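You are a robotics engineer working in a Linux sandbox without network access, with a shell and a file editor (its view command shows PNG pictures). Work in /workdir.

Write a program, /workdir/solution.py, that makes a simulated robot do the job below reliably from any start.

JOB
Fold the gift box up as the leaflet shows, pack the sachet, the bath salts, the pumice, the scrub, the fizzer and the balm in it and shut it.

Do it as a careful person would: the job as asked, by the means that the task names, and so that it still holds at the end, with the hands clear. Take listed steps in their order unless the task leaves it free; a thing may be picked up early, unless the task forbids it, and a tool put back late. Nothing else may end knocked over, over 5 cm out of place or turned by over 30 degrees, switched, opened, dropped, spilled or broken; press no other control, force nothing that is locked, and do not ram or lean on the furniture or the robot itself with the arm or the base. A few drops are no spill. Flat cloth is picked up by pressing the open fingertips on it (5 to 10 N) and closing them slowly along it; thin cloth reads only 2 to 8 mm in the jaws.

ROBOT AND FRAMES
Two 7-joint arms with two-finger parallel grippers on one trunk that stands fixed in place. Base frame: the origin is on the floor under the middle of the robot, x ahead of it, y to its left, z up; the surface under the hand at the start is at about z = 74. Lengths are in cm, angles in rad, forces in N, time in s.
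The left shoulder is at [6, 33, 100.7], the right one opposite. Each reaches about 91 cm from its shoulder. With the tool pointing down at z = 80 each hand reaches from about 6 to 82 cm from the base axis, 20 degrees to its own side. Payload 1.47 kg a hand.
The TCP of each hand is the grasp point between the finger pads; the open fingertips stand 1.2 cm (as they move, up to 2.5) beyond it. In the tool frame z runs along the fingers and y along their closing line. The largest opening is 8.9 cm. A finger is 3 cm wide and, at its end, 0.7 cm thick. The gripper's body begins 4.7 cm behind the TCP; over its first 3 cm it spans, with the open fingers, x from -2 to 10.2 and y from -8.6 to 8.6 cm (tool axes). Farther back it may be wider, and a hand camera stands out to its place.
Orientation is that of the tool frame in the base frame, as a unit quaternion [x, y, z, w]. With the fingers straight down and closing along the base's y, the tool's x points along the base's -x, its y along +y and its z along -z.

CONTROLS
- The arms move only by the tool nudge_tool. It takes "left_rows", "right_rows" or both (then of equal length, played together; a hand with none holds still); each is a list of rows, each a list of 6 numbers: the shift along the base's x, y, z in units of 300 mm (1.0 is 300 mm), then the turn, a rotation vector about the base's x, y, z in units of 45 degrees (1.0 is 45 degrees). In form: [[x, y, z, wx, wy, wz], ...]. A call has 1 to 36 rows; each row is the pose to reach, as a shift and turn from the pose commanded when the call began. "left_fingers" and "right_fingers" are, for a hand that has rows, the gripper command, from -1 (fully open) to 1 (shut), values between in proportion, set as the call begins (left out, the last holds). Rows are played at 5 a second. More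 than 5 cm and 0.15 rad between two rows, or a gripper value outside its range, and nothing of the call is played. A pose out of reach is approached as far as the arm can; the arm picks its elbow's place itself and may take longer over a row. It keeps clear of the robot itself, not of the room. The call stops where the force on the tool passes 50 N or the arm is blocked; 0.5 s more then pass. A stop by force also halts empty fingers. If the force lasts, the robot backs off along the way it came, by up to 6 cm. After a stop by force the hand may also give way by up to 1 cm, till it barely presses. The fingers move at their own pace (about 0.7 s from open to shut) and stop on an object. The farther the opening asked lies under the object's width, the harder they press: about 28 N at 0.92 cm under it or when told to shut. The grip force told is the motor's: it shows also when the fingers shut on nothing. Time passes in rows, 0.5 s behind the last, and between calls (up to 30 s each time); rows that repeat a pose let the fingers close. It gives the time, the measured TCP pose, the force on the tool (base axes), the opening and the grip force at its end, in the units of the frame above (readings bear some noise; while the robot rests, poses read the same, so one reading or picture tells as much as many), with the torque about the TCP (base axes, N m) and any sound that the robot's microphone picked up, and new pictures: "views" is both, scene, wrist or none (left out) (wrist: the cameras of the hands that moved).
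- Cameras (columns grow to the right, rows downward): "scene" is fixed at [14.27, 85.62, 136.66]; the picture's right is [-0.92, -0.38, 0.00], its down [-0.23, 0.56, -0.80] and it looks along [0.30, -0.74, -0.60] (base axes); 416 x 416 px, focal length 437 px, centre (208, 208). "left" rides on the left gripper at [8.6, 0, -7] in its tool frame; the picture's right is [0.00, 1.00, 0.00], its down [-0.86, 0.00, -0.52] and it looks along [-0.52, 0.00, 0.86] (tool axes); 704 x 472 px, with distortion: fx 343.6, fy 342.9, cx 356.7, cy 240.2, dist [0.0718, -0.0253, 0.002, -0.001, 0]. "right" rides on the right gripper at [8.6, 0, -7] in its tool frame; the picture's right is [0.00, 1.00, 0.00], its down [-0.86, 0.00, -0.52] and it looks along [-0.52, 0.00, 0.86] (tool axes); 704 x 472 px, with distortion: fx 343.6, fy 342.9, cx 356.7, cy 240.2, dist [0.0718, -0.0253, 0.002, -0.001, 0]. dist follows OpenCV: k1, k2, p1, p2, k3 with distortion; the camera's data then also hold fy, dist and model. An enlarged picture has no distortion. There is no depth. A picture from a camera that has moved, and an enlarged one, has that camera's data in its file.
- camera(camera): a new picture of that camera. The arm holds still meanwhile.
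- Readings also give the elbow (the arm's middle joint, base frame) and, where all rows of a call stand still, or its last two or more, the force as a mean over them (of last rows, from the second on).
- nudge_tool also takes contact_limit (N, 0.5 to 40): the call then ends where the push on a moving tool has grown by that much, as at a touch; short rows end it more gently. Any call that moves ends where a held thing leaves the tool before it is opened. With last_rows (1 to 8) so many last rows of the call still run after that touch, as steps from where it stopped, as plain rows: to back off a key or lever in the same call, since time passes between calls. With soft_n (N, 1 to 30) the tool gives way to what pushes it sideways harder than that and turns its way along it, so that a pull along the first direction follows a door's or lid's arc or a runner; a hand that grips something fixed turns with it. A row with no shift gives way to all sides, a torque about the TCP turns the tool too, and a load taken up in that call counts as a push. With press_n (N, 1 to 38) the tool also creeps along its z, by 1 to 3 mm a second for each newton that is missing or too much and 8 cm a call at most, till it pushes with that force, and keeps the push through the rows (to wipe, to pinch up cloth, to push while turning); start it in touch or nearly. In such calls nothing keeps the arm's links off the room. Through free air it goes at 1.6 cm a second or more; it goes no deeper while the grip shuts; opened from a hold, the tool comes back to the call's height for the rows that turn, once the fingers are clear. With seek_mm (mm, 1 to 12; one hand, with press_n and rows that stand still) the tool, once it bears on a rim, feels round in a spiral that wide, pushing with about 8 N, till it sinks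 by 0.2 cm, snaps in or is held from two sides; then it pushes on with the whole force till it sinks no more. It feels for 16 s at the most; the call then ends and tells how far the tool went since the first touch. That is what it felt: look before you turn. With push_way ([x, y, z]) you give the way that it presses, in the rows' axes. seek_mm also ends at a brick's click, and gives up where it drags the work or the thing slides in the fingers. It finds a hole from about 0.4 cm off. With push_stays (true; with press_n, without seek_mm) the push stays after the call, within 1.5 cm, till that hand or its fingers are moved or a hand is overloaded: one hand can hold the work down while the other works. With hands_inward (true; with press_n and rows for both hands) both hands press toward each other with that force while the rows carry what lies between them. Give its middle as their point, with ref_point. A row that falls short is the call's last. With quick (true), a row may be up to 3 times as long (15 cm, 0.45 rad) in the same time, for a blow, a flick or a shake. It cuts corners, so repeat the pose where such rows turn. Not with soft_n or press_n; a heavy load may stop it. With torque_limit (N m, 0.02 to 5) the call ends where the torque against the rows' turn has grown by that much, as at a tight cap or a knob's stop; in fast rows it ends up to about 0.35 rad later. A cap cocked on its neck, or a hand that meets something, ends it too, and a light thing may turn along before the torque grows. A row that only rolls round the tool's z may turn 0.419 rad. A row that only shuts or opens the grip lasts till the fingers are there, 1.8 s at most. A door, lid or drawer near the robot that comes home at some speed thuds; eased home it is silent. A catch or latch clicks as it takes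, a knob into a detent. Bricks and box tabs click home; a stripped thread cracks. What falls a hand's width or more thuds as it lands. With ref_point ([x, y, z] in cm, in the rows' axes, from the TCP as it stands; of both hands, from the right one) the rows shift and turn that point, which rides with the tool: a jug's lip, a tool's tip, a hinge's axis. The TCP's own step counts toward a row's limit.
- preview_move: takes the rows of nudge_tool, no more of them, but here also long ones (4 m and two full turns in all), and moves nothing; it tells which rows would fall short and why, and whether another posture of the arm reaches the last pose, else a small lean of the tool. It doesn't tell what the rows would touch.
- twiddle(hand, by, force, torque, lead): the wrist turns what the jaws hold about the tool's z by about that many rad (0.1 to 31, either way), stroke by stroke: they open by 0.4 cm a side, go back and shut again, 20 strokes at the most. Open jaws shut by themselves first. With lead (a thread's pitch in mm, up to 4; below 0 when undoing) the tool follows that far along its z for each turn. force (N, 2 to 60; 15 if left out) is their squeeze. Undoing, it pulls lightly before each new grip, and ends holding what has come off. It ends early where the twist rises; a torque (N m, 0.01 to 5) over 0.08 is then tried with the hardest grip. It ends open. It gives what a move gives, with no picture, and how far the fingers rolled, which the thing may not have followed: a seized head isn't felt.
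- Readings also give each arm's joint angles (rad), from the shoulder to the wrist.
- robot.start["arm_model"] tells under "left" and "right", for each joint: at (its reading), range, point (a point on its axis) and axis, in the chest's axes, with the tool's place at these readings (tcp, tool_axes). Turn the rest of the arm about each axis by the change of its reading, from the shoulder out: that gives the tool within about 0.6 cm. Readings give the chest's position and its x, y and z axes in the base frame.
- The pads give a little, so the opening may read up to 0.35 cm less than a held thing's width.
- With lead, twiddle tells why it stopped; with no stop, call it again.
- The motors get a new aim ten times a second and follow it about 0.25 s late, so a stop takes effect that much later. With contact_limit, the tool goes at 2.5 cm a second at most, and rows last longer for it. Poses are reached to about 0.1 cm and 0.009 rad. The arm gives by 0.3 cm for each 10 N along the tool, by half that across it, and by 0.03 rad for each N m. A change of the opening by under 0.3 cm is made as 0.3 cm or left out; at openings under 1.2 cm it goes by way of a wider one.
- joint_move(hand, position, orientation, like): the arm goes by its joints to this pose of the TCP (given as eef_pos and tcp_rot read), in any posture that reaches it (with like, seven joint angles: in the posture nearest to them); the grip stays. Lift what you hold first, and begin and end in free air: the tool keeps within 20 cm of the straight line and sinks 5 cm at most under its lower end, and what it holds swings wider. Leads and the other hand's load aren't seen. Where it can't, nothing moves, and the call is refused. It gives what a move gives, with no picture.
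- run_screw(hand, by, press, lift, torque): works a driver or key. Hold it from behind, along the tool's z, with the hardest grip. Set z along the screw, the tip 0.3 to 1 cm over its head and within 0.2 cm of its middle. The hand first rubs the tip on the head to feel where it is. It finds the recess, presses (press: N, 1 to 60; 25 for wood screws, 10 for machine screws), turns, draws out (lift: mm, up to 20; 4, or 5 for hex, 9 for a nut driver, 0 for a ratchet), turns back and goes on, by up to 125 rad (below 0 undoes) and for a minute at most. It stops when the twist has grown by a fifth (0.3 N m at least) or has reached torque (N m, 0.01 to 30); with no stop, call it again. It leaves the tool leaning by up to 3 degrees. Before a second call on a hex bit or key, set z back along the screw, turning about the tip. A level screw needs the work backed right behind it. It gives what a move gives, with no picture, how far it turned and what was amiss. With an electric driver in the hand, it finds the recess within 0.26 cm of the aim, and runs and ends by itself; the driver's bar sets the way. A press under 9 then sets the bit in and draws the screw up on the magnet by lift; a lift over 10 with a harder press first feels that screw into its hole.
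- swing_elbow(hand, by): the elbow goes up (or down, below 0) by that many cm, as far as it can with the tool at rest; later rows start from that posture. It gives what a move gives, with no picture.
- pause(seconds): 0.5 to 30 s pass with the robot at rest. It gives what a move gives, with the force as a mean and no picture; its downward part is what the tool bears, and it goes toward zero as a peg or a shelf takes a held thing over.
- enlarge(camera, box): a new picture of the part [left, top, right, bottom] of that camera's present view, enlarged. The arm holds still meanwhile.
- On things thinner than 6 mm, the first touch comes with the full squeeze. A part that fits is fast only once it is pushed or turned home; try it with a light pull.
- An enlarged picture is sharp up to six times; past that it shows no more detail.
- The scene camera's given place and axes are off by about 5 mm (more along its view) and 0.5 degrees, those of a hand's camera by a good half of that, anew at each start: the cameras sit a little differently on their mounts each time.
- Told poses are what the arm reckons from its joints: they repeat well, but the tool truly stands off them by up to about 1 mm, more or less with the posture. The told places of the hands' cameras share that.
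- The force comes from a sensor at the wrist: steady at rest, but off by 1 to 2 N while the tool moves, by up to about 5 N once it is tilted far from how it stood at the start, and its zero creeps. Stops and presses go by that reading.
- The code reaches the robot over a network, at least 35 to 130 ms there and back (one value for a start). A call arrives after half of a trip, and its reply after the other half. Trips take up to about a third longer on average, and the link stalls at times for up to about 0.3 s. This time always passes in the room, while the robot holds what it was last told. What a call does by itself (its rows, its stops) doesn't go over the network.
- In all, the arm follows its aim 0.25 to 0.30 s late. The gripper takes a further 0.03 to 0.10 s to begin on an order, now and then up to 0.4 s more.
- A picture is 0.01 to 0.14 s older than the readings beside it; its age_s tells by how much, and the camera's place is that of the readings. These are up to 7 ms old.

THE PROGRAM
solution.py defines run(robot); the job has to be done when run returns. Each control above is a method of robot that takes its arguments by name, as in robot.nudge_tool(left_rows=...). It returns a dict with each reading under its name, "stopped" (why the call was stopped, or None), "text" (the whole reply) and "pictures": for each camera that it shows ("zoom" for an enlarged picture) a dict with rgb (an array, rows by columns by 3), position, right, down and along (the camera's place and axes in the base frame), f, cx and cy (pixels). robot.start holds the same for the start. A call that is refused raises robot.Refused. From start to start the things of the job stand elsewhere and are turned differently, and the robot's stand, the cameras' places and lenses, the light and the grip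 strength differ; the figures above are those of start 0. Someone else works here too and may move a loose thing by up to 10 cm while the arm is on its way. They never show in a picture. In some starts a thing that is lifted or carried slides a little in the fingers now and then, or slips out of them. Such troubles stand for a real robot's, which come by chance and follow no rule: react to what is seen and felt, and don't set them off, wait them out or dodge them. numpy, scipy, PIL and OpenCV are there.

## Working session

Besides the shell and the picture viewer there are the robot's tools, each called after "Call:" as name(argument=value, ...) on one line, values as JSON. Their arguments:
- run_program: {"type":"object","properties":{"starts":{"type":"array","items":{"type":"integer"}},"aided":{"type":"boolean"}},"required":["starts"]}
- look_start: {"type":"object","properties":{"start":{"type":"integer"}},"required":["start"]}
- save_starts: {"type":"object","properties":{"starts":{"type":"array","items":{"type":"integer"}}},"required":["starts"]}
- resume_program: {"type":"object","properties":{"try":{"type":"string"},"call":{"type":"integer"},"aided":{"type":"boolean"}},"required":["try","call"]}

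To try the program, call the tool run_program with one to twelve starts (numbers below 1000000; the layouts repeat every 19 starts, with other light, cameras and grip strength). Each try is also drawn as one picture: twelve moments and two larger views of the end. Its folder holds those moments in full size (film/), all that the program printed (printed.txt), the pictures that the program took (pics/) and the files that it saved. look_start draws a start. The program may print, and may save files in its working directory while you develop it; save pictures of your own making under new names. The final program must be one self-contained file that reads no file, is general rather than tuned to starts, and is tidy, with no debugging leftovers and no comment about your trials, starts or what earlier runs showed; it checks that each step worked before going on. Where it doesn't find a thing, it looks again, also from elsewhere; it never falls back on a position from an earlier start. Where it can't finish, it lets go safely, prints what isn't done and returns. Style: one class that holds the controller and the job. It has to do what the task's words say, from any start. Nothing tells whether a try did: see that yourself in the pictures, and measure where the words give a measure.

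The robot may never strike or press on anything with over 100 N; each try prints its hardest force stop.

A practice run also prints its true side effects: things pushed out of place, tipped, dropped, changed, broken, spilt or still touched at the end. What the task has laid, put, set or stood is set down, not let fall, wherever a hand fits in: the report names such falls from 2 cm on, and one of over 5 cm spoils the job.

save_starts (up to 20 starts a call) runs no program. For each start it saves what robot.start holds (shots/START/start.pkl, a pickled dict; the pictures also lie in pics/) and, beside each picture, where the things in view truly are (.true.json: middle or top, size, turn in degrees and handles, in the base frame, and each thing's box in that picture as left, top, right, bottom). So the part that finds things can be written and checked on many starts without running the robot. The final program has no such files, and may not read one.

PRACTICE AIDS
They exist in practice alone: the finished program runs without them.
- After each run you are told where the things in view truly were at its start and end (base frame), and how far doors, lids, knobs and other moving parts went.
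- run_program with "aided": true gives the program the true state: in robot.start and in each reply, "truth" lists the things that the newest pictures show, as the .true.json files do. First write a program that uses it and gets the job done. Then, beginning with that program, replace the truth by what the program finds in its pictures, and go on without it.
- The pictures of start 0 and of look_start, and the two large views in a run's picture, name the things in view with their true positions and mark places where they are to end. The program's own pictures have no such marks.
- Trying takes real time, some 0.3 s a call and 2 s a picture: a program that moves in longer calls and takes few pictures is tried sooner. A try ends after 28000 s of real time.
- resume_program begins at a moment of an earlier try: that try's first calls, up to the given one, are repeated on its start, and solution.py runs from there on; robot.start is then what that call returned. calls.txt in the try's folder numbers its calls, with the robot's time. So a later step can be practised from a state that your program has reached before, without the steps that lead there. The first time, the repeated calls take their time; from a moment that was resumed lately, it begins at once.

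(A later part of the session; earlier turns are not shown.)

View /workdir/c109.png

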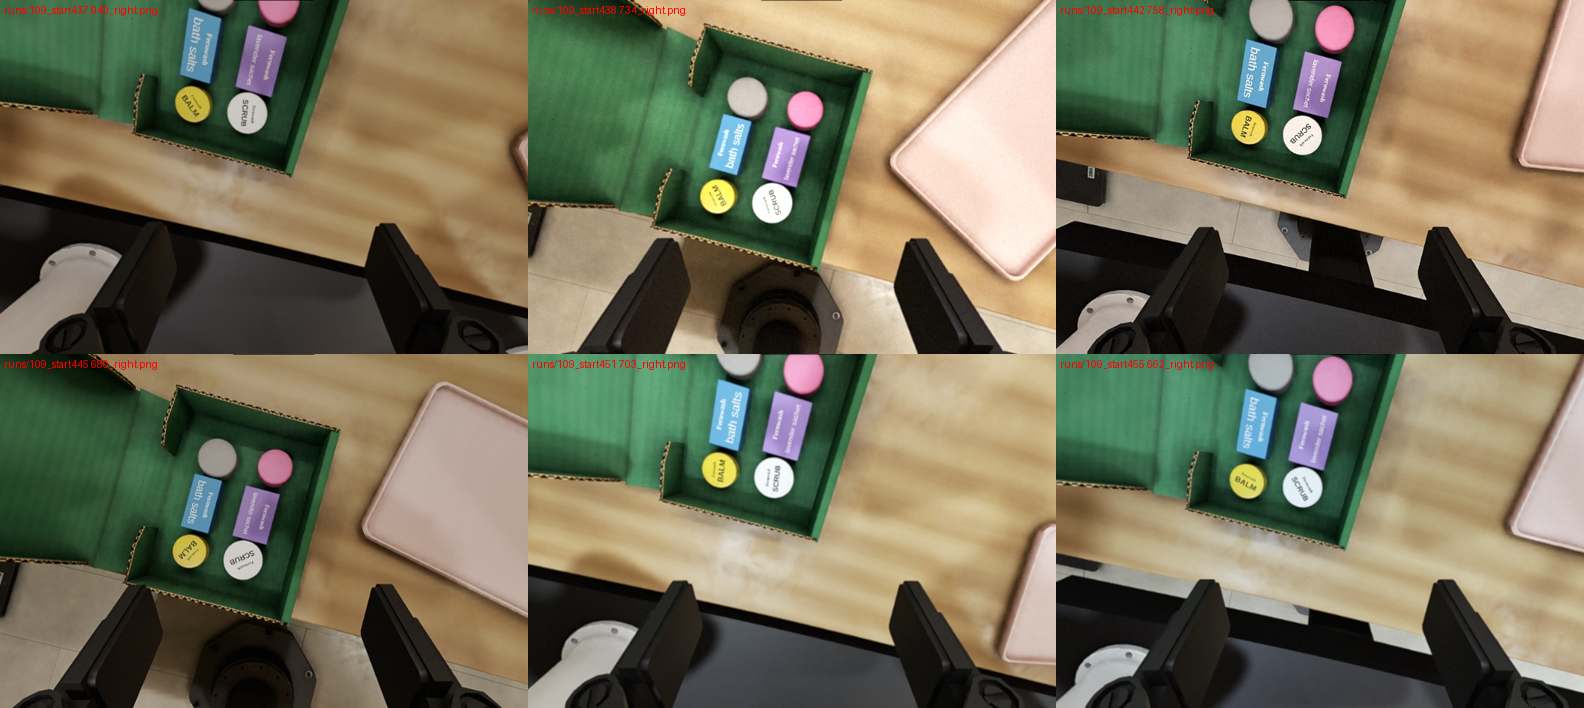

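View /workdir/runs/109_start437/film.png

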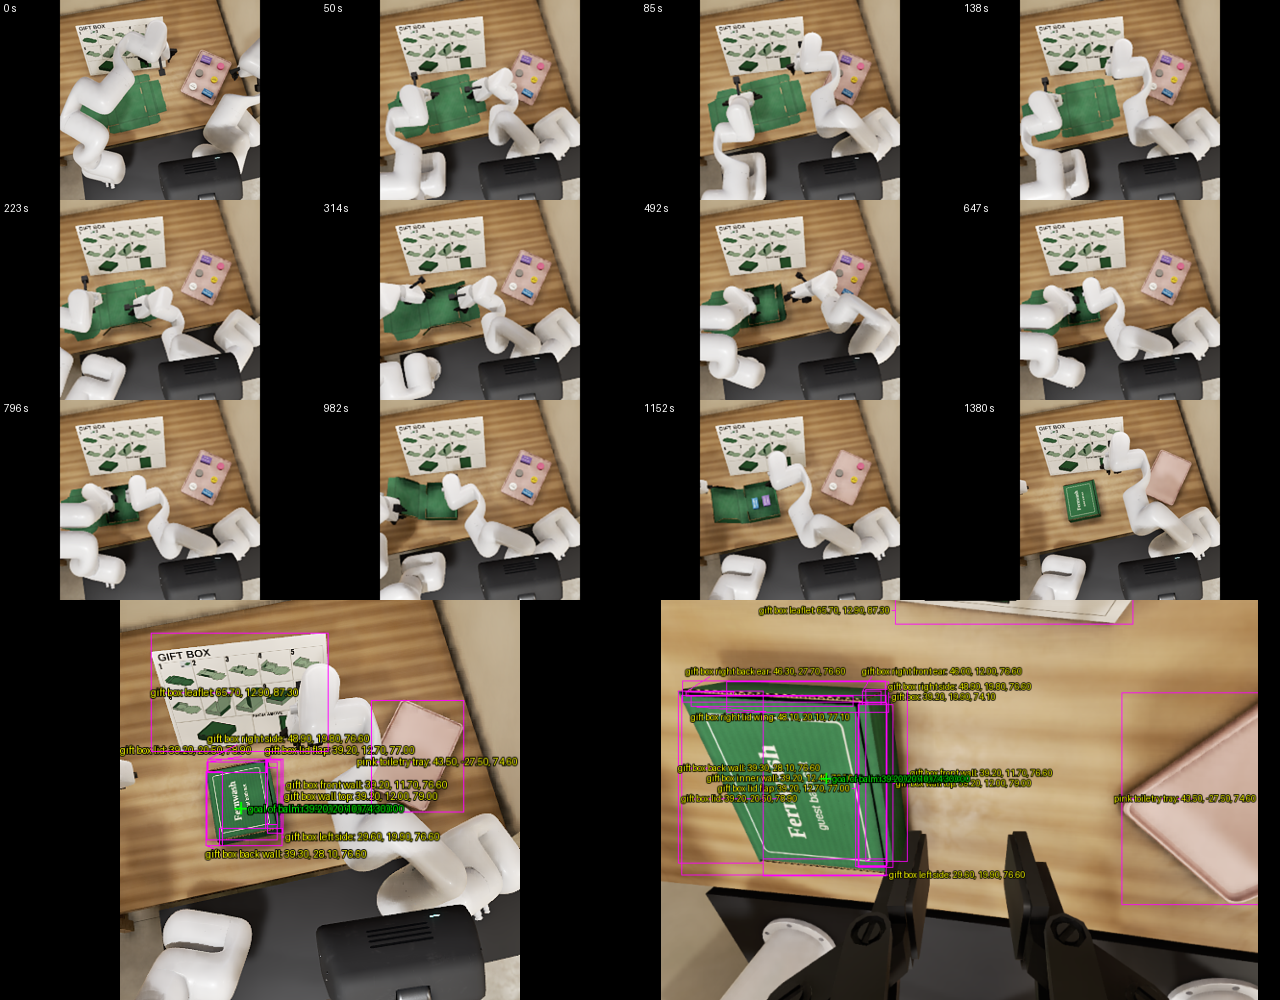

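```bash
cd /workdir && cat src/d_fold.py
```

```text
    # Finding the box and room for it

    def shoot(self, camera):
        return self.prepared(self.call('camera', camera=camera)['pictures'][camera], camera)

    def best_fit(self, pictures, starts, guesses):
        """The fit that the pictures bear out best, and the share of its borders that they show."""
        fits = []
        for start in starts:
            for guess in guesses:
                state = {**start, **guess}
                spreads = {name: 2.5 for name in PANELS if abs(state[name]) > 4}
                spreads.update(dict.fromkeys(guess, 15), x=1.0, y=1.0, yaw=3.0)
                state = self.fit(pictures, state, spreads, (16, 12, 8, 5, 3, 3))
                fits.append((state, *self.support(pictures, state)))
        state, found, shown = max(fits, key=lambda fit: 3 * fit[1] - fit[2])
        return state, found / max(shown, 20)

    def look(self, hand, guesses=({},)):
        """Update the box from a picture of one hand; tells whether it shows the box about where it was."""
        state, share = self.best_fit([self.shoot(hand)], [self.box], guesses)
        if share > 0.6:
            self.box = state
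        return share > 0.6

    def inspect(self, guesses=({},)):
        """Look at the box with each hand that is free, and search round about if it isn't where it was."""
        hands = [hand for hand in SHOULDER if hand not in self.busy]
        self.box.update(guesses[0])
        for _ in range(3):
            for hand in hands:
                self.park(hand)
            pictures = [self.shoot(hand) for hand in hands]
            state, share = self.best_fit(pictures, [self.box], guesses)
            if share < 0.65:
                found = self.find(pictures + [self.shoot('scene')], self.box, 15, self.box['yaw'])
                state, share = self.best_fit(pictures, [self.box, found], guesses)
            moved = self.misplaced((state['x'], state['y']), state['yaw'])
            if share > 0.25:
                self.box = state
            if share > 0.45 and not moved:
                return
        if share <= 0.25:
            raise RuntimeError('the box is not in sight')

    def find(self, pictures, state, span, heading):
        state = self.search(pictures, state, span, 2.5, heading + np.arange(-45, 46, 9.0))
        return self.search(pictures, state, 3, 1, state['yaw'] + np.arange(-9, 10, 3.0))

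    def locate_blank(self, pictures):
        """Search the whole table for the flat blank, any way round."""
        starts = [self.find(pictures, {**self.box, 'x': 50, 'y': 10}, 35, heading) for heading in (-90, 0, 90, 180)]
        self.box, share = self.best_fit(pictures, starts, [{}])
        if share <= 0.45:
            self.box.update(x=np.clip(self.box['x'], 35, 65), y=np.clip(self.box['y'], 0, 30))
        return share > 0.45

    def map_table(self, pictures):
        """Mark the bare table on a 1 cm grid: what some picture shows as the blank or as the wood round it.

        Parts of the floor can look like wood, so the table's near edge is judged by whole rows of the grid.
        """
        free, strips = np.zeros(GRID.shape[:2], bool), []
        for picture in pictures:
            rays = self.project(picture, self.box, GRID)
            red, green, blue = np.moveaxis(self.sample(picture, picture['rgb'], rays), -1, 0)
            depth, _ = self.first_hit(picture, self.box, self.frames(self.box), rays.reshape(-1, 2))
            outside = cv2.distanceTransform(np.uint8(np.isinf(depth).reshape(red.shape)), cv2.DIST_L2, 3)
            yellow, warmth = green - blue, (green - blue) / (red + green + blue + 30)
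            beside = (outside > 1) & (outside < 4) & (red > 70)
            if beside.sum() > 40:
                free |= (outside <= 1) | (warmth > 0.6 * np.percentile(warmth[beside], 60)) & (red > green - 3)
                strips.append(np.where(outside > 1, yellow / np.percentile(yellow[beside], 60), 1)[:, 60:140])
        wood = np.ma.median(np.ma.masked_invalid(np.hstack(strips)), axis=1).filled(0) > 0.7
        self.table_edge = np.flatnonzero(~wood[:int(self.box['x'])]).max(initial=0) + 1
        free[:self.table_edge] = False
        self.free = cv2.morphologyEx(cv2.medianBlur(np.uint8(free), 3), cv2.MORPH_CLOSE, np.ones((1, 9), np.uint8))

    def spot(self, near, far, front, back):
        """Where the box, with this much room on each side, lies on bare table and both arms work best."""
        taken = cv2.boxFilter(np.float32(1 - self.free), -1, (front + back + 1, near + far + 1),
                              anchor=(front, near), normalize=False)
        places = GRID[..., :2]
        stretch = np.linalg.norm(places - SHOULDER['right'], axis=2) - 64
        cost = taken + 0.5 * np.linalg.norm(places - (43, 20), axis=2) + stretch.clip(0)
        return places.reshape(-1, 2)[cost.argmin()]

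    def survey(self):
        """Find the blank and the bare table round it; where it doesn't show, look from other places."""
        pictures = [self.prepared(picture, camera) for camera, picture in self.robot.start['pictures'].items()]
        self.locate_blank(pictures)
        self.unwind('left', self.viewing(2, 16, 50, downward(0)))
        self.swing_in_right()
        for _ in range(3):
            before, pictures = (self.box['x'], self.box['y']), [self.shoot('right')]
            for *view, opening in ((2, 16, 50, downward(0), OPEN), (6, 0, 50, downward(-20), 0),
                                   (max(-15, 40 - self.box['x']), 6, 48, downward(0), 0),
                                   (6, 12, 50, tool(30, 25, 210), OPEN)):
                self.move('left', [self.viewing(*view)], opening)
                pictures.append(self.shoot('left'))
            if self.locate_blank(pictures) and math.dist(before, (self.box['x'], self.box['y'])) < 5:
                return self.map_table(pictures)
        raise RuntimeError('the blank is not in sight')

    def misplaced(self, goal, yaw=0.0):
        return math.dist(goal, (self.box['x'], self.box['y'])) > 2.5 or abs(self.box['yaw'] - yaw) > 6

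    def carried(self, point, goal, yaw, count):
        """The places and turns through which a point of the box passes as the box slides to the goal."""
        start = vec(self.box['x'], self.box['y'], 0)
        spins = ((t, yawed((yaw - self.box['yaw']) * t)) for t in np.arange(1, count + 1) / count)
        return [(start + t * (vec(*goal, 0) - start) + spin @ (point - start), spin) for t, spin in spins]

    def pin_blank(self):
        self.steady_with_right(0, -10.5, 0, 12)
        self.hold('left', 0, 18, tool(0), 0, 12)

    def lay_blank(self, goal):
        """Slide the blank square under the fingertips of both hands, which aim beyond since the card lags."""
        self.pin_blank()
        rows, beyond = {}, goal + 0.1 * (goal - vec(self.box['x'], self.box['y']))
        for hand in SHOULDER:
            place, rot = self.pose_of(hand)
            start = place + rot @ tips()
            path = self.carried(start, beyond, -0.3 * self.box['yaw'], 32)
            rows[hand + '_rows'] = [[*((point - start) / 30).tolist(), 0, 0, 0] for point, _ in path + path[-1:] * 2]
        self.call('nudge_tool', **rows, press_n=12, push_way=list(DOWN))
        self.box.update(x=goal[0], y=goal[1], yaw=0.0)
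        for hand in SHOULDER:
            self.lift_off(hand)
        self.inspect()

    def calibrate(self):
        """From touches and views of the flat blank, find the arms' errors in height and how their cameras sit."""
        self.pin_blank()
        for hand in SHOULDER:
            self.bias[hand][2] += self.where(hand)[2] - CARD - 0.9 * girth(self.aim[hand][1], (0, 0, 1))
            self.lift_off(hand)
        pictures = []
        self.travel('left', self.viewing(2, 24, 40, downward(0)), 14)
        for hand, views in (('right', [(1, -9, 30, downward(40)), (-2, -6, 24, downward(85))]),
                            ('left', [(2, 10, 34, downward(0)), (0, 16, 24, tool(90))])):
            for view in views:
                self.travel(hand, self.viewing(*view), 14, OPEN)
                pictures.append(self.shoot(hand))
            self.park(hand)
            pictures.append(self.shoot(hand))
        spreads = {(hand, i): 0.3 for hand in SHOULDER for i in range(6)}
        state = self.fit(pictures, self.box, {**spreads, 'x': 1, 'y': 1, 'yaw': 3})
        if sum(found < 0.5 * shown for found, shown in (self.support([picture], state) for picture in pictures)) > 1:
            raise RuntimeError('the pictures of the blank disagree')
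        self.box = state

    # Folding

    def panel(self, name, **angles):
        """A panel's rotation and shift in the box frame, with some creases at other angles than now."""
        angles = {key.replace('_', ' '): angle for key, angle in angles.items()}
        rot, shift = self.frames({**self.box, **angles, 'x': 0, 'y': 0, 'yaw': 0})[name]
        return rot, shift - (0, 0, TABLE)

    def steady_with_right(self, x, y, opening, force, way=DOWN):
        """Hold the card with the right hand leant well out of the left one's way."""
        shoulder = self.local(vec(*SHOULDER['right'], TABLE))
        toward = -90 - self.box['yaw'] - np.clip(2.5 * (math.dist(shoulder[:2], (x, y)) - 72), 0, 25)
        self.hold('right', x, y, tool(toward + 180, 40, toward), opening, force, way)

    def catch_edge(self, hand, azimuth, crease, width, along, camera, top):
        """Hook a flat panel by its cut edge with one pad, and bend it up enough for a finger to get under it.

        The pad aims as far beyond the edge as it takes to push with about 16 N, since a stretched arm gives more.
        """
        out, rot = vec(cos(azimuth), sin(azimuth), 0), tool(camera, 3, azimuth)
        pad = fingertip(rot, out, OPEN)

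        def pose(distance, z):
            return self.at(out * distance + along + (0, 0, z), rot, pad)

        def arc(z):
            return pose(edge - width + (1 - beyond / width) * math.sqrt(width ** 2 - z * z),
                        floor + z * (1 - 0.8 * z / width ** 2))

        self.approach(hand, out * (crease + width + 0.7) + along + (0, 0, 5), rot, pad, OPEN)
        self.move(hand, [pose(crease + width + 0.6, 0.8)], step=1.5, hold=3)
        zero = self.force(hand)
        self.move(hand, [pose(crease + width + 0.6, 0.1)])
        self.press(hand, 5, hold=4)
        for distance in crease + width - vec(0.8, 1.1, 1.4, 1.7):
            self.press(hand, 5, [pose(distance, 0.1)], step=0.25, hold=2)
            push = (self.force(hand) - zero) @ out
            if push > 7:
                break
        edge, floor = self.where(hand, pad) @ out, self.where(hand, pad)[2]
        beyond = np.clip(16 * (edge - distance) / max(push, 7), 0.9, 1.7)
        self.aim[hand] = pose(distance, floor - 0.15)
        self.move(hand, [arc(z) for z in (0, 0, 0.1, 0.25, 0.5, 0.8, 1.1, 1.4)], hold=2)
        angles = np.arange(math.degrees(math.asin(1.4 / width)) + 5, top + 2, 5)
        self.move(hand, [arc(width * sin(angle)) for angle in angles], step=0.6, hold=12)
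        z = width * sin(top)
        self.move(hand, [pose(self.where(hand, pad) @ out + 2, z + 0.5), pose(edge + 1, z + 1), pose(edge + 2, z + 3)])
        self.sync(hand)

    def fold_wall(self, k):
        """Catch a side wall by its edge, then push it over with the backs of the shut fingers.

        A straight press of the right arm shoves the card away from the robot; it slants back to brace the near wall.
        Close to its shoulder the left arm keeps clear of a singular posture only with its elbow straight up.
        """
        wall, out = SIDE[k] + ' wall', vec(k, 0, 0)
        ears = [f'{SIDE[k]} {end} ear' for end in ('front', 'back')]
        self.outcomes = [{wall: angle, **dict.fromkeys(ears, bent)} for angle, bent in ((85, -20), (60, 0), (30, 0))]
        self.steady_with_right(-4.5 * k, -3, 0, 35, (-0.4, -0.1, -1) if k == NEAR else DOWN)
        if self.box[wall] < 18:
            if k == NEAR and self.box['x'] < 54:
                self.travel('left', self.at((-10.7, -3, 11.5), tool(90, 3, 180)), 14, OPEN)
                with contextlib.suppress(self.robot.Refused):
                    self.unwind('left', self.aim['left'], self.reading['left_joint angles'][1::2])
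            self.catch_edge('left', 90 - 90 * k, 9.65, 4.82, vec(0, -3, 0), 90, 65)
            self.look('left', guesses=[{wall: angle} for angle in (30, 15, 0)])
            if self.box[wall] < 18:
                raise RuntimeError(f'the edge of the {wall} slipped off the pad')
        rot = self.eased('left', (15 * k, -3, 0), tool(90))
        face = fingertip(rot, -out, back=True)

        def pose(x, z):
            return self.at((k * x, -3, z), rot, face)

        def arc(angle, radius=3.8):
            return pose(9.65 + radius * cos(angle) + 0.15 * sin(angle), 0.15 + radius * sin(angle) - 0.15 * cos(angle))

        self.press('right', 26, push_stays=True)
        self.travel('left', pose(15.4, 6), 10, opening=0)
        rising = [pose(10.4 + 4.82 * cos(a), 4.82 * sin(a) - 2 + a / 100) for a in range(30, 96, 5)]
        over = [arc(a) for a in (*range(100, 131, 5), *range(134, 160, 4), 160)]
        self.move('left', [pose(15.4, 0.6)] + rising + over)
        self.wait(8)
        self.move('left', [arc(a) for a in range(140, 89, -10)] + [pose(12, 4), pose(12, 9)])
        self.lift_off('right')
        self.inspect(self.outcomes)

    def fold_ear(self, k, end):
        """Sweep an ear inward with the shut fingers; the back ears fall to the left hand.

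        They lean so as to push it low down: a higher push would tip its wall in and wedge it on the flat card.
        """
        ear, wall = f'{SIDE[k]} {end} ear', SIDE[k] + ' wall'
        hand, e = ('left', 1) if end == 'back' else ('right', -1)
        self.outcomes = [{ear: angle, wall: self.box[wall]} for angle in (87, 110, 60, 30, 0)]
        if end == 'back' and 'right' not in self.busy:
            self.steady_with_right(0, -6, 5, 22)
        if end == 'front':
            self.steady_with_left()
        rot = self.eased(hand, (11.5 * k, 9 * e, 0), tool(-60 * e * (k == FAR), 45, 90 * e))

        def point(angle, gap=0.0):
            normal = vec(k * cos(angle), e * sin(angle), 0)
            hinge = vec(k * (9.85 + 2 * cos(min(self.box[wall], 90))), 7.8 * e,
                        np.interp(angle, (5, 75), (0.9, 2)) + girth(rot, (0, 0, 1)))
            return hinge + 4.3 * vec(-k * sin(angle), e * cos(angle), 0) + normal * (girth(rot, normal) + 0.15 + gap)

        def sweep(*angles, **options):
            return self.move(hand, [self.at(point(angle), rot) for angle in np.linspace(*angles)], **options)

        first = min(self.box[ear], 5) - 5
        self.approach(hand, point(first, 1.6) + (0, 0, 8), rot, tips(), 0)
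        self.move(hand, [self.at(point(first, 1.6), rot)], hold=2)
        if sweep(first, 75, 12, contact_limit=4):
            raise RuntimeError('it has wedged on the flat card')
        sweep(85, 148, 7)
        self.wait(7)
        sweep(140, 60, 5)
        self.inspect(self.outcomes)

    def steady_with_left(self):
        if 'right' in self.busy:
            self.lift_off('right')
            self.park('right')
        if 'left' not in self.busy:
            self.hold('left', 0, 3, tool(90, 15, 90), 6, 25)

    def seat_ear(self, k):
        """Push a front ear down onto the base, which draws its wall upright."""
        wall = SIDE[k] + ' wall'
        rot = self.eased('right', (6 * k, -7.8, 0), tool(-60))
        self.steady_with_left()
        points = [vec(k * (9.65 + 4.65 * cos(a) - 3.6 * sin(a)), -7.8, 0.15 + 4.65 * sin(a) + 3.6 * cos(a))
                  for a in np.linspace(min(self.box[wall], 86) - 6, 94, 6)]
        self.travel('right', self.at(points[0], rot), 12, opening=0)
        self.move('right', [self.at(point, rot) for point in points], hold=6)
        self.inspect([{wall: 88}])

    def across_front(self, lean=0):
        """Right jaws across the front wall: leant out over it, and toward the robot if the box stands far off."""
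        distance = math.dist(self.local(vec(*SHOULDER['right'], TABLE))[:2], (0, -6))
        return turn((1, 0, 0), lean) @ tool(0, np.clip(2.5 * (distance - 67), 0, 18), 180)

    def outer_pad(self, y, z, lean, opening):
        rot = self.across_front(lean)
        return self.at((0, y, z), rot, fingertip(rot, (0, -1, 0), opening))

    def raise_front(self):
        """Swing the front panels up with the shut fingers, which unlike open ones don't give way."""
        rot = tool(0)
        if self.free_edge()[1] < 1.2:
            self.catch_edge('right', -90, 13.3, 5.05, vec(0, 0, 0), 0, 60)
            self.look('right', guesses=[dict(zip(FRONT, (0, a, a))) for a in (12, 20, 0)])
        reach, height = self.free_edge()
        if height < 1.2:
            raise RuntimeError('the edge of the inner wall slipped off the pad')
        back = fingertip(rot, (0, 1, 0), back=True)
        radius, first = math.hypot(reach, height) - 0.15, math.degrees(math.atan2(height, reach))
        self.travel('right', self.at((0, -19.6, 8), rot, back), 12, 0)
        self.move('right', [self.at(point, rot, back) for point in (
            (0, -19.4, 0.4),
            *((0, -8.45 - radius * cos(a), radius * sin(a) - 1.6) for a in np.linspace(max(first, 12), 80, 14)))])
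        self.move('right', [self.outer_pad(-8.8, 7.8, 25, 0), self.outer_pad(-6.8, 7.5, 45, 0)], step=0.7, hold=10)
        self.move('right', [self.outer_pad(-14.2, 5.8, 45, 0)], step=1.5)

    def crease_top(self):
        """Push the front wall upright with the shut fingertips, and press the narrow wall top down onto the ears."""
        def pose(y, z, lean):
            return self.at((0, y, z), self.across_front(lean))

        first = self.box['front wall'] - 20
        self.approach('right', (0, -14, 10), self.across_front(45), tips(), 0)
        self.move('right', [pose(-14, 5.2 * sin(first), 45)]
                  + [pose(-8.2 - 5.2 * cos(a), 0.05 + 5.2 * sin(a), 45) for a in np.linspace(first, 90, 7)]
                  + [pose(-7.85, 5.15, 30), pose(-7.6, 4.85, 15), pose(-7.5, 4.6, 0)], step=1)
        for y in (-7.5, -7.5, -7.15):
            self.press('right', 35, [pose(y, 4.6, 0)], hold=30)
        self.lift_off('right')

    def roll_front(self):
        """Keep the front wall upright with one pad while the other finger rolls the inner wall over the ears.

        That finger slides up close to the creases before it goes down, so that it bends the narrow wall top too.
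        """
        if self.box['front wall'] < 40:
            self.raise_front()
        else:
            self.approach('right', (0, -16, 12), self.across_front(45), tips(), 5)
        self.move('right', [self.outer_pad(-16, 4, 45, 5)], 5, hold=3)
        self.move('right', [self.outer_pad(*pose, 5) for pose in ((-13, 3.4, 50), (-11, 3.8, 60), (-8.7, 4.2, 60))],
                  step=0.7)
        for y, z, lean, opening in ((-8.65, 3.9, 50, 4.4), (-8.6, 3.85, 42, 3.6), (-8.6, 3.95, 32, 2.8),
                                    (-8.5, 3.9, 22, 2.3), (-8.45, 3.6, 18, 2.3), (-8.45, 3.2, 15, 2.3),
                                    (-8.45, 2.4, 8, 2.3), (-8.45, 1.5, 0, 2.3)):
            self.move('right', [self.outer_pad(y, z, lean, opening)], opening, step=0.5)
            if self.force('right')[2] > 22:
                raise RuntimeError('the inner wall has landed on an ear')

    def lock_front(self):
        """Fold the inner wall down, pinch it home against the front wall and press its tabs into the base.

        Its edge jams on the base short of home; rocking the pinch lifts it free again and again.
        """
        self.outcomes = [dict(zip(FRONT, angles)) for angles in (
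            (90, 85, 95), (50, 55, 50), (52, 36, 68), (50, 50, 15), (45, 25, 10), (15, 20, 15))]
        self.steady_with_left()
        if 40 < self.box['front wall'] < 80 and self.box['inner wall'] > self.box['wall top'] + 12:
            self.crease_top()
        self.roll_front()
        self.move('right', [self.outer_pad(-8.4, 1.5, 0, 2)], 0, hold=4)
        force = 15
        for _ in range(9):
            for lean in (8, -1):
                self.move('right', [self.outer_pad(-8.35, 1.5, lean, self.reading['right_opening'])], hold=2)
            if self.clicks < 2 and self.reading['right_opening'] < 1.05:
                self.press('right', force)
                force = min(force + 11, 36)
            if self.clicks >= 2:
                del self.outcomes[1:]
            if self.clicks >= 2 or self.where('right')[2] < 0.7:
                break
        if force > 15:
            self.press('right', 2, hold=8)
        self.jaws('right', 2.2)
        for hand in ('right', 'left'):
            self.lift_off(hand)
        self.inspect(self.outcomes)

    def free_edge(self):
        """How far the inner wall's cut edge lies in front of the base, and how high."""
        rot, shift = self.panel('inner wall')
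        _, y, z = rot @ (0, -18.35, CARD / 2) + shift
        return -8.15 - y, z - CARD / 2

    def pinch_front(self):
        """Hold the box by its finished front wall."""
        if 'right' not in self.busy:
            self.approach('right', (0, -7.8, 9), self.across_front(), tips(), 3.2)
            self.move('right', [self.at((0, -7.8, 2.4), self.across_front())], step=1.5)
            self.busy.add('right')
            if not 0.6 < self.jaws('right', 0) < 1.3:
                raise RuntimeError('the front wall is not in the jaws')

    def release_front(self):
        if 'right' in self.busy:
            self.jaws('right', 3)
            self.lift_off('right')

    def lift_lid(self):
        """Lift the lid by the cut edge of its flap, so that it keeps enough of a slant for the flap to be gripped."""
        self.outcomes = [dict(zip(LID, (0, lid, flap))) for lid in (22, 11, 0) for flap in (0, 25)]
        self.pinch_front()
        self.catch_edge('left', 90, 12.95, 19.35, vec(0, 0, 0), 0, 55)
        self.inspect(self.outcomes)

    def steer_lid(self, bent, relaxed):
        """Grip the flap; by it, take the back wall, the lid and the flap to the bent angles and ease them back."""
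        def pose(angles, away=0):
            rot, shift = self.panel('flap', **dict(zip(LID, angles)))
            return self.at(rot @ (0, 30.3 + away, CARD / 2) + shift, pointing(-rot[:, 1], (1, 0, 0)))

        rest = [self.box[name] for name in LID]
        self.outcomes = [dict(zip(LID, angles)) for angles in np.linspace(relaxed, rest, 4)]
        rest[2] = max(rest[2], 45 - rest[0] - rest[1])
        self.pinch_front()
        self.travel('left', pose(rest, 5), self.clearance('left'), 6)
        self.move('left', [pose(rest)])
        if self.jaws('left', 0) > 0.15:
            self.move('left', [pose(angles) for angles in np.linspace(rest, bent, 18)])
            self.wait(7)
            self.move('left', [pose(angles) for angles in np.linspace(bent, relaxed, 8)])
            rest = relaxed
        self.jaws('left', 3)
        self.move('left', [pose(rest, 5)])
        self.inspect(self.outcomes)

    def slide_box(self, goal, yaw):
        self.pinch_front()
        place, rot = self.aim['right']
        self.move('right', [(point, spin @ rot) for point, spin in self.carried(place, goal, yaw, 8)], step=1)
        self.box.update(x=goal[0], y=goal[1], yaw=yaw)
        self.inspect()

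    def lid_guesses(self, name, angles):
        return [{name: angle, 'back wall': self.box['back wall'], 'lid': self.box['lid']} for angle in angles]

    def twist_wing(self, k):
        """Grip a wing from above and turn it about its crease."""
        wing = SIDE[k] + ' wing'

        def pose(angle, away=0):
            rot, shift = self.panel(wing, **{wing: angle})
            way = -rot @ (k * sin(20), cos(20), 0)
            return self.at(rot @ (11.9 * k, 24.2, CARD / 2) + shift - way * away, pointing(way, rot[:, 0]))

        self.outcomes = self.lid_guesses(wing, (79, 55, 25, 0))
        self.pinch_front()
        first = self.box[wing]
        self.travel('left', pose(first, 6), self.clearance('left'), 5)
        self.move('left', [pose(first)])
        if self.jaws('left', 0) > 0.15:
            self.move('left', [pose(angle) for angle in np.linspace(first, 135, 22)])
            self.wait(7)
            self.move('left', [pose(angle) for angle in np.linspace(135, 85, 8)])
            first = 85
        self.jaws('left', 2.5)
        self.move('left', [pose(first, 9)])
        self.inspect(self.outcomes)

    def crease_wing(self, k):
        """Squeeze a half-folded wing flat onto the lid, so that it springs back to a little past square."""
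        wing = SIDE[k] + ' wing'
        rot, shift = self.panel('lid')
        out, up, inside = k * rot[:, 0], rot[:, 1], rot[:, 2]

        def pose(roll, opening, away=0, slack=0.0):
            across, side = sin(roll) * out + cos(roll) * inside, cos(roll) * out - sin(roll) * inside
            way, width = -cos(30) * up - sin(30) * side, cos(30) * side - sin(30) * up
            point = rot @ (7 * k, 25.4, 0) + shift + 1.6 * width + across * opening / 2 - way * away
            return self.at(point, pointing(way, k * width), tips(opening + slack))

        self.outcomes = self.lid_guesses(wing, (100, 80))
        self.pinch_front()
        self.travel('left', pose(45, 4.8, 7, 2.5), self.clearance('left'), 7.3)
        self.move('left', [pose(45, 4.8, 0, 2.5)], step=1.5)
        for roll, opening in ((42, 4.0), (33, 3.2), (22, 2.4), (14, 1.6)):
            self.move('left', [pose(roll, opening)], opening, hold=2)
        self.move('left', [pose(8, 0.6)], 0, hold=2)
        self.wait(5)
        self.move('left', [pose(25, 3.5)], 3.5)
        self.move('left', [pose(45, 4.8, 0, 2.5)], 7.3, hold=2)
        self.move('left', [pose(45, 4.8, 8, 2.5)])
        self.inspect(self.outcomes)
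```

```bash
cd /workdir && ls runs/109_start437 runs/109_start437/pics | head -100; head -5 runs/109_start437/calls.txt; cat src/f_job.py
```

```text
runs/109_start437:
calls.txt
film
film.png
pics
printed.txt
solution.py

runs/109_start437/pics:
000_left.json
000_left.png
000_right.json
000_right.png
000_scene.json
000_scene.png
004_right.json
004_right.png
006_left.json
006_left.png
009_left.json
009_left.png
011_left.json
011_left.png
013_left.json
013_left.png
022_right.json
022_right.png
034_left.json
034_left.png
035_right.json
035_right.png
049_left.json
049_left.png
067_right.json
067_right.png
073_right.json
073_right.png
080_right.json
080_right.png
085_left.json
085_left.png
089_left.json
089_left.png
094_left.json
094_left.png
103_right.json
103_right.png
111_left.json
111_left.png
132_left.json
132_left.png
133_right.json
133_right.png
139_right.json
139_right.png
152_left.json
152_left.png
162_left.json
162_left.png
183_left.json
183_left.png
184_right.json
184_right.png
190_right.json
190_right.png
198_left.json
198_left.png
207_left.json
207_left.png
228_left.json
228_left.png
229_right.json
229_right.png
235_right.json
235_right.png
243_left.json
243_left.png
253_left.json
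253_left.png
257_left.json
257_left.png
267_left.json
267_left.png
279_left.json
279_left.png
288_right.json
288_right.png
298_right.json
298_right.png
303_right.json
303_right.png
315_right.json
315_right.png
328_right.json
328_right.png
338_right.json
338_right.png
342_right.json
342_right.png
351_right.json
1 5.9 s joint_move
2 9.2 s joint_move
3 9.2 s camera
4 10.2 s nudge_tool
5 10.3 s camera

    # The job

    def let_go(self):
        """Set down what is held, draw the hands back along their fingers and lift them clear."""
        for hand in sorted(SHOULDER, key=lambda hand: hand in self.busy):
            with contextlib.suppress(RuntimeError, self.robot.Refused):
                self.sync(hand)
                opening, grip = self.reading[hand + '_opening'], self.reading[hand + '_gripper_force']
                if hand == 'right' and self.load and grip > 2:
                    self.tuck_elbow()
                    self.set_down()
                elif opening > 0.1 and grip > 8:
                    self.jaws(hand, min(opening + 1.5, OPEN))
                if self.force(hand)[2] < 8:
                    self.shift(hand, -4 * self.aim[hand][1][:, 2])
                self.lift_off(hand, 5)
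        self.load = None
        self.busy.clear()

    def ensure(self, what, done, action, *arguments, tries=5):
        """Repeat a step until it shows to have worked."""
        self.outcomes = []
        for _ in range(tries):
            if done():
                return
            try:
                action(*arguments)
            except (RuntimeError, self.robot.Refused) as trouble:
                print(f'{what}: {trouble}')
                self.let_go()
                with contextlib.suppress(RuntimeError, self.robot.Refused):
                    self.inspect([{}] + self.outcomes)
        if not done():
            raise RuntimeError(f'{what} has failed')

    def bent(self, name, angle):
        return lambda: self.box[name] > angle

    def prepare(self):
        self.survey()
        self.ensure('calibrating the hands', lambda: ('left', 0) in self.box, self.calibrate)

    def fold_sides(self):
        for k, room in ((NEAR, 16), (FAR, 10)):
            goal, wall = self.spot(room, 18, 22, 35), SIDE[k] + ' wall'
            if k == NEAR or self.box['x'] > 52:
                self.ensure('laying the blank square', lambda: not self.misplaced(goal), self.lay_blank, goal)
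            self.ensure('the ' + wall, self.bent(wall, 70), self.fold_wall, k)

    def fold_ears(self):
        for end, k in (('back', FAR), ('back', NEAR), ('front', NEAR), ('front', FAR)):
            ear = f'{SIDE[k]} {end} ear'
            self.ensure('the ' + ear, self.bent(ear, 68), self.fold_ear, k, end)
        for k, upright in ((FAR, 83.5), (NEAR, 86.5)):
            wall = SIDE[k] + ' wall'
            self.ensure(f'righting the {wall}', self.bent(wall, upright), self.seat_ear, k)

    def fold_front(self):
        self.ensure('the front wall', lambda: self.clicks >= 2 and self.box['front wall'] > 80, self.lock_front)

    def fold_back(self):
        self.bring_round(0)
        self.ensure('lifting the lid', self.lid_is_up, self.lift_lid)
        self.ensure('the back wall', self.bent('back wall', 27), self.steer_lid, (88, 20, -16), (37, 23, 3))

    def fold_lid(self):
        x, _ = self.spot(*FOOTPRINT)
        for k, yaw in ((FAR, np.clip(1.5 * (x - 36), 0, 32)), (NEAR, np.clip(x - 54, -12, 0))):
            wing = SIDE[k] + ' wing'
            self.bring_round(yaw)
            self.ensure('the ' + wing, self.bent(wing, 66), self.twist_wing, k)
            self.ensure('the ' + wing, self.bent(wing, 91), self.crease_wing, k)
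        self.bring_round(0)
        relaxed = self.box['back wall'] - 6, self.box['lid'], 55
        self.ensure('the flap', self.bent('flap', 42), self.steer_lid, (22, 10, 105), relaxed)
        self.release_front()

    def bring_round(self, yaw):
        goal = self.spot(*FOOTPRINT)
        self.ensure('moving the box within reach', lambda: not self.misplaced(goal, yaw), self.slide_box, goal, yaw)

    def pack_all(self):
        """Pack item by item, and again whatever a last look shows for sure to lie elsewhere."""
        self.ensure('finding the items', lambda: self.items, self.find_items, ITEMS)
        for _ in range(3):
            for name in ITEMS:
                self.ensure('packing the ' + name, lambda: self.packed(name), self.pack, name, tries=8)
            laid = dict(self.items)
            self.items.update({name: laid[name] for name in self.find_items(ITEMS)})
            if all(map(self.packed, ITEMS)):
                return
        raise RuntimeError('not everything stays in the box')

    def shut(self):
        self.ensure('shutting the lid', self.is_shut, self.shut_lid)

    def stages(self):
        return [('finding the blank', self.prepare), ('the side walls', self.fold_sides), ('the ears', self.fold_ears),
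                ('the front wall', self.fold_front), ('the back wall', self.fold_back),
                ('the wings and the flap', self.fold_lid), ('packing', self.pack_all), ('shutting the lid', self.shut)]

    def work(self):
        stages = self.stages()
        for index, (_, stage) in enumerate(stages):
            try:
                stage()
            except (RuntimeError, self.robot.Refused) as trouble:
                self.let_go()
                print(f'Stopped, since {trouble}. Not done:', ', '.join(what for what, _ in stages[index:]))
                return
        print('The box is folded, packed and shut.')
```

```bash
cd /workdir && cat src/a_head.py src/b_move.py
```

```text
"""Fold the gift box, pack the six toiletries into it and shut it.

Lengths are in cm and angles in degrees. The box frame has its origin on the table under the middle of the
base panel, x pointing away from the robot and y toward the lid. Every crease is folded past its final
angle and held, since card springs back, and every step is checked by fitting a model of the card to the
hand cameras' pictures.
"""
import contextlib
import math
from collections import namedtuple

import cv2
import numpy as np
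from scipy.spatial.transform import Rotation

TABLE = 74.0
CARD = 0.3
SHOULDER = {'left': np.array([6.0, 33.0]), 'right': np.array([6.0, -33.0])}
HOME = np.array([40, -6, TABLE + 30])
DOWN = (0, 0, -1)
OPEN = 8.89
PAD = 0.6
LENS = (8.6, 0, -7)
NEAR, FAR = -1, 1
SIDE = {NEAR: 'near', FAR: 'far'}


def vec(*values):
    return np.array(values, float)


def sin(angle):
    return math.sin(math.radians(angle))


def cos(angle):
    return math.cos(math.radians(angle))


def wrap(angle, period=360):
    return (angle + period / 2) % period - period / 2


def turn(axis, angle):
    return cv2.Rodrigues(vec(*axis) * math.radians(angle))[0]


def yawed(angle):
    return turn((0, 0, 1), angle)


def spin_between(first, last):
    return Rotation.from_matrix(last[1] @ first[1].T).as_rotvec(degrees=True)


def between(first, last, count):
    """Evenly spaced poses (place, orientation) from one pose on to another."""
    return [(first[0] + (last[0] - first[0]) * t, turn(spin_between(first, last), t) @ first[1])
            for t in np.arange(1, count + 1) / count]


def tool(camera, lean=0, toward=0):
    """Fingers down with the hand camera at the azimuth `camera`, then the wrist leant `toward` an azimuth."""
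    return turn((-sin(toward), cos(toward), 0), lean) @ yawed(camera) @ np.diag([1.0, -1, -1])


def downward(camera):
    """The orientation in which the hand camera, at this azimuth, looks straight down."""
    return tool(camera, 31, camera + 180)


def pointing(way, camera):
    """Fingers along `way`, with the hand camera as nearly toward `camera` as it can be."""
    z = vec(*way) / np.linalg.norm(way)
    y = np.cross(z, camera)
    y /= np.linalg.norm(y)
    return np.column_stack([np.cross(y, z), y, z])


def tips(opening=0.0):
    """The point between the fingertips, in the tool frame; they swing on arcs as the jaws close."""
    return vec(0, 0, math.sqrt(5.5 ** 2 - (opening / 2 - 0.9) ** 2) - 3.0)


def fingertip(rot, side, opening=0.0, back=False):
    """The end of the pad, or of the back, of the finger that lies toward `side`."""
    return tips(opening) + (0, np.sign(rot[:, 1] @ side) * (opening / 2 + PAD * back), 0)


def girth(rot, way, opening=0.0):
    """How far the fingertips' corners stand out along a direction from the point between them."""
    return 1.6 * abs(rot[:, 0] @ way) + (PAD + opening / 2) * abs(rot[:, 1] @ way)


def blank_panels():
    """The flat blank: name -> (parent, point on the crease, direction away from it, convex outline)."""
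    def band(y0, y1, half0, half1):
        return [(-half0, y0), (half0, y0), (half1, y1), (-half1, y1)]

    panels = {'base': (None, (0, 0), (0, 1), band(-8.15, 8.15, 9.65, 9.65)),
              'front wall': ('base', (0, -8.15), (0, -1), band(-8.15, -12.95, 9.85, 9.85)),
              'wall top': ('front wall', (0, -12.95), (0, -1), band(-12.95, -13.65, 9.6, 9.6)),
              'inner wall': ('wall top', (0, -13.65), (0, -1), band(-13.65, -18.35, 9.4, 9.1)),
              'back wall': ('base', (0, 8.15), (0, 1), band(8.15, 12.95, 9.7, 9.7)),
              'lid': ('back wall', (0, 12.95), (0, 1), band(12.95, 28.3, 9.2, 9.2)),
              'flap': ('lid', (0, 28.3), (0, 1), band(28.3, 32.3, 8.6, 7.5))}
    for k, side in SIDE.items():
        wall = side + ' wall'
        panels[wall] = ('base', (9.65 * k, 0), (k, 0),
                        [(9.65 * k, -7.85), (14.47 * k, -7.85), (14.47 * k, 7.85), (9.65 * k, 7.85)])
        for end, e, tip in (('front', -1, 13.9), ('back', 1, 13.4)):
            ear = [(10, 7.85), (14.3, 7.85), (14.3, tip - 2), (13.3, tip), (10, tip)]
            panels[f'{side} {end} ear'] = (wall, (0, 7.8 * e), (0, e), [(x * k, y * e) for x, y in ear])
        wing = [(9.18 + d, 13.6 + 0.27 * d * d) for d in range(5)] + [(13.2, 26.2), (9.18, 27.7)]
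        panels[side + ' wing'] = ('lid', (9.18 * k, 0), (k, 0), [(x * k, y) for x, y in wing])
    return panels


PANELS = blank_panels()
FOOTPRINT = (10, 16, 14, 20)
FRONT = ('front wall', 'wall top', 'inner wall')
LID = ('back wall', 'lid', 'flap')
Item = namedtuple('Item', 'length width tint slot')
Blob = namedtuple('Blob', 'place heading brightness on_edge', defaults=(0, False))
# The tint is (log red / green, log blue / green); the slot is the item's place in the box frame.
ITEMS = {'sachet': Item(5.6, 3.8, (0.18, 0.4), (0.2, -2.5)),
         'bath salts': Item(5.8, 3.0, (-0.36, 0.2), (-0.3, 3.4)),
         'pumice': Item(4.2, 4.2, (-0.08, -0.03), (5.2, 3.1)),
         'scrub': Item(4.2, 4.2, (-0.08, -0.03), (-5.2, -2.4)),
         'fizzer': Item(3.8, 3.8, (0.48, 0.22), (5.4, -2.8)),
         'balm': Item(3.6, 3.6, (0.06, -0.85), (-5.5, 3.4))}
GRID = np.dstack([*np.mgrid[0:110, -60:90], np.full((110, 150), TABLE)])


class GiftPacker:
    def __init__(self, robot):
        self.robot = robot
        self.reading = robot.start
        self.bias = {hand: vec(0, 0, 0) for hand in SHOULDER}
        self.aim = {hand: self.pose_of(hand) for hand in SHOULDER}
        self.box = {**dict.fromkeys(PANELS, 0.0), 'x': 0.0, 'y': 0.0, 'yaw': 0.0}
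        self.busy = set()
        self.clicks = 0
        self.outcomes = []
        self.items = {}
        self.strayed = set()
        self.load = None
        self.build_model()

    # Moving the hands

    def call(self, control, **arguments):
        reply = getattr(self.robot, control)(**arguments)
        if 'left_eef_pos' in reply:
            self.reading = reply
        self.clicks += str(reply.get('heard')).count('click')
        return reply

    def pose_of(self, hand):
        place, quaternion = self.reading[hand + '_eef_pos'], self.reading[hand + '_tcp_rot']
        return place - self.bias[hand], Rotation.from_quat(quaternion).as_matrix()

    def sync(self, hand):
        self.aim[hand] = self.pose_of(hand)

    def at(self, point, rot, offset=tips()):
        """The pose that puts `offset` of the tool on a point of the box frame, with `rot` in the box frame."""
        axes = yawed(self.box['yaw'])
        return vec(self.box['x'], self.box['y'], TABLE) + axes @ (vec(*point) - rot @ offset), axes @ rot

    def local(self, point):
        return yawed(-self.box['yaw']) @ (point - vec(self.box['x'], self.box['y'], TABLE))

    def viewing(self, x, y, height, rot):
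        """The pose that puts the hand camera at this offset from the box, along the robot's own axes."""
        return vec(self.box['x'] + x, self.box['y'] + y, TABLE + height) - rot @ LENS, rot

    def where(self, hand, offset=tips()):
        place, rot = self.pose_of(hand)
        return self.local(place + rot @ offset)

    def force(self, hand):
        """The force on the tool in the box frame."""
        force = self.reading.get(hand + '_mean force', self.reading[hand + '_contact_force'])
        return yawed(-self.box['yaw']) @ force

    def eased(self, hand, point, rot):
        """The orientation, leant toward or away from the shoulder as far as the arm's reach asks for."""
        x, y, _ = self.local(vec(*SHOULDER[hand], TABLE)) - vec(*point) + 27 * rot[:, 2]
        distance = math.hypot(x, y)
        excess = np.clip(distance - np.clip(distance, 26, 68), -9, 13)
        return turn((-y / distance, x / distance, 0), math.degrees(math.asin(excess / 27))) @ rot

    def move(self, hand, poses, opening=None, step=3.0, hold=1, **options):
        """Go through the poses in straight lines and rest for `hold` rows; tells if a touch ended the move."""
        path = [self.aim[hand]]
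        for pose in poses:
            count = max(np.linalg.norm(pose[0] - path[-1][0]) / step, np.linalg.norm(spin_between(path[-1], pose)) / 8)
            path += between(path[-1], pose, max(1, math.ceil(count)))
        path = path[1:] + path[-1:] * hold
        if opening is not None:
            options[hand + '_fingers'] = 1 - 2 * opening / OPEN
        while path:
            rows = []
            for pose in path[:36]:
                spin = spin_between(self.aim[hand], pose)
                if np.linalg.norm(spin) > 165:
                    break
                rows.append([*((pose[0] - self.aim[hand][0]) / 30).tolist(), *(spin / 45).tolist()])
            stopped = self.call('nudge_tool', **{hand + '_rows': rows}, **options)['stopped']
            if stopped:
                self.sync(hand)
                if 'changed by' in stopped:
                    return True
                if self.load or 'held thing' not in stopped:
                    raise RuntimeError(stopped)
                gaps = [self.gap(hand, pose) for pose in path[:len(rows)]]
                return self.move(hand, path[int(np.argmin(gaps)):], step=step, hold=0, **options)
            self.aim[hand], path = path[len(rows) - 1], path[len(rows):]
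            if 'press_n' not in options and self.gap(hand) > 0.5 + 0.1 * np.linalg.norm(self.force(hand)):
                self.sync(hand)
        return False

    def gap(self, hand, pose=None):
        """How far the tool is from a pose, or from its aim, with the turn counted over a finger's length."""
        (place, rot), (goal, goal_rot) = self.pose_of(hand), pose or self.aim[hand]
        return np.linalg.norm(place - goal) + 5 * Rotation.from_matrix(rot @ goal_rot.T).magnitude()

    def shift(self, hand, way, **options):
        place, rot = self.aim[hand]
        return self.move(hand, [(place + way, rot)], **options)

    def jaws(self, hand, opening):
        self.move(hand, [], opening, hold=4)
        return self.reading[hand + '_opening']

    def travel(self, hand, pose, height, opening=None):
        """Go to a pose by way of the given height of the TCP over the table."""
        (start, first), (end, rot) = self.aim[hand], pose
        if self.gap(hand, pose) > 2:
            up, over = (vec(*place[:2], max(place[2], TABLE + height)) for place in (start, end))
            self.move(hand, [(up, first)], step=4, hold=0)
            self.glide(hand, (over, rot), opening)
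        self.move(hand, [pose], opening)
        if self.gap(hand, pose) > 1.5:
            raise RuntimeError(f'the {hand} hand does not get to its place')

    def glide(self, hand, pose, opening=None, step=4):
        """Move through free air; the elbow swings with the tool, so the right one is put back on the way."""
        if hand == 'left':
            return self.move(hand, [pose], opening, step=step, hold=0)
        self.tuck_elbow()
        start = self.aim[hand]
        count = max(np.linalg.norm(spin_between(start, pose)) / 40, math.dist(start[0], pose[0]) / 20)
        for stage in between(start, pose, max(math.ceil(count), 1)):
            self.move(hand, [stage], opening, step=step, hold=0)
            self.tuck_elbow()

    def tuck_elbow(self):
        """Keep the right elbow swung inward, away from the wall at that end of the table.

        A tightly folded arm may swing the other way round, which is not risked with a load.
        """
        (place, rot), shoulder = self.pose_of('right'), vec(*SHOULDER['right'], 100.7)
        axis = pointing(place - 24 * rot[:, 2] - shoulder, (0, 0, 1))
        up, outward, _ = (self.reading['right_elbow'] - shoulder) @ axis
        swivel, folded = math.degrees(math.atan2(-outward, up)), self.reading['right_joint angles'][3] > 2.65
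        if swivel < -20:
            self.call('swing_elbow', hand='right', by=(math.hypot(up, outward) - up) * axis[2, 0])
        if swivel < 3 and not self.load:
            self.move('right', [(vec(*place[:2], HOME[2]), rot), (HOME, rot)])
            self.unwind('right', (HOME, tool(0)))
        elif (3 < swivel < 40 or swivel > 75) and not (self.load and folded):
            self.call('swing_elbow', hand='right', by=(math.hypot(up, outward) * cos(58) - up) * axis[2, 0])

    def unwind(self, hand, pose, bends=(0.0, 1.7, 1.3)):
        """Go to a pose high over the table with the wrist untwisted.

        The left elbow is put straight up, with the shoulder, elbow and wrist bent about as given; the right one
        is kept inward, away from the wall at that end of the table.
        """
        place, rot = pose
        x, y = place[:2] - SHOULDER[hand]
        heading = math.atan2(y, x)
        roll = wrap(math.atan2(rot[1, 0], rot[0, 0]) - heading, 2 * math.pi)
        like = {'left': [-heading, bends[0], 0.0, bends[1], 0.0, bends[2], roll],
                'right': [heading - 2.0, -0.7, 1.7, 1.9, 0.7, 1.3, -roll - 0.6]}[hand]
        for _ in range(3):
            stopped = self.call('joint_move', hand=hand, position=(place + self.bias[hand]).tolist(),
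                                orientation=Rotation.from_matrix(rot).as_quat().tolist(), like=like)['stopped']
            self.sync(hand)
            if not stopped:
                return
            self.shift(hand, vec(-5, 4, 2))
        raise RuntimeError(stopped)

    def swing_in_right(self):
        """Bring the right hand to the table; from out beside the robot it comes in over its shoulder."""
        (place, rot), axis = self.aim['right'], vec(*SHOULDER['right'], 0)
        x, y, z = place - axis
        if y < -0.6 * abs(x):
            self.move('right', [(axis + (-2, 0.9 * y, z + 6), rot)], 0)
            self.move('right', [(axis + (-2, -12, 127), rot), (axis + (-4, 9, 127), rot)])
            self.unwind('right', (axis + (-4, 12, 127), tool(0)))
        self.unwind('right', (HOME, tool(0)))

    def press(self, hand, force, poses=(), hold=5, way=DOWN, **options):
        self.move(hand, poses, hold=hold, press_n=force, push_way=list(way), **options)

    def lift_off(self, hand, height=8):
        """Rise from a press, during which the aim has crept by an unknown amount."""
        top = self.pose_of(hand)[0][2] + height
        self.call('nudge_tool', **{hand + '_rows': [[0, 0, z / 30, 0, 0, 0] for z in (1, 2.5, 4, 4, 4)]})
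        self.sync(hand)
        self.shift(hand, vec(0, 0, top - self.aim[hand][0][2]))
        self.busy.discard(hand)

    def lid_is_up(self):
        return self.box['back wall'] + self.box['lid'] > 11

    def clearance(self, hand):
        """The height at which a hand may cross the box; the right one never comes near the raised lid."""
        top = self.rims(self.frames(self.box))[:, 2].max() - TABLE
        return max(14, top + 5) if hand == 'left' else 14

    def park(self, hand):
        self.travel(hand, self.parking(hand), self.clearance(hand))

    def parking(self, hand):
        """Where a hand is out of the other's way and its camera sees the box."""
        if hand == 'right':
            return self.viewing(min(15, 72 - self.box['x']), -20, 28, tool(0, 8 + max(self.box['x'] - 50, 0), -90))
        return self.viewing(*((7, 22, 42) if self.lid_is_up() else (5, 11, 32)), tool(0, 15, 180))

    def approach(self, hand, point, rot, offset, opening):
        """Hover at a point of the box frame, and follow the box if it is seen to have moved."""
        for last in (False, False, True):
            self.travel(hand, self.at(point, rot, offset), self.clearance(hand), opening)
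            if not self.look(hand) and not last:
                before = self.at(point, rot, offset)
                self.inspect()
                if np.linalg.norm(before[0] - self.at(point, rot, offset)[0]) < 1:
                    return self.travel(hand, self.at(point, rot, offset), self.clearance(hand))
            elif self.gap(hand, self.at(point, rot, offset)) < 1.2:
                return
        raise RuntimeError('the box does not keep its place')

    def hold(self, hand, x, y, rot, opening, force, way=DOWN):
        """Pin the card to the table with the fingertips."""
        low = CARD + girth(rot, (0, 0, 1), opening)
        self.approach(hand, (x, y, 10), rot, tips(opening), opening)
        self.move(hand, [self.at((x, y, low + 0.3), rot, tips(opening))], step=2)
        self.busy.add(hand)
        self.press(hand, 9, hold=4)
        self.press(hand, force, hold=6, way=way, push_stays=True)

    def wait(self, seconds):
        self.call('pause', seconds=seconds)
```

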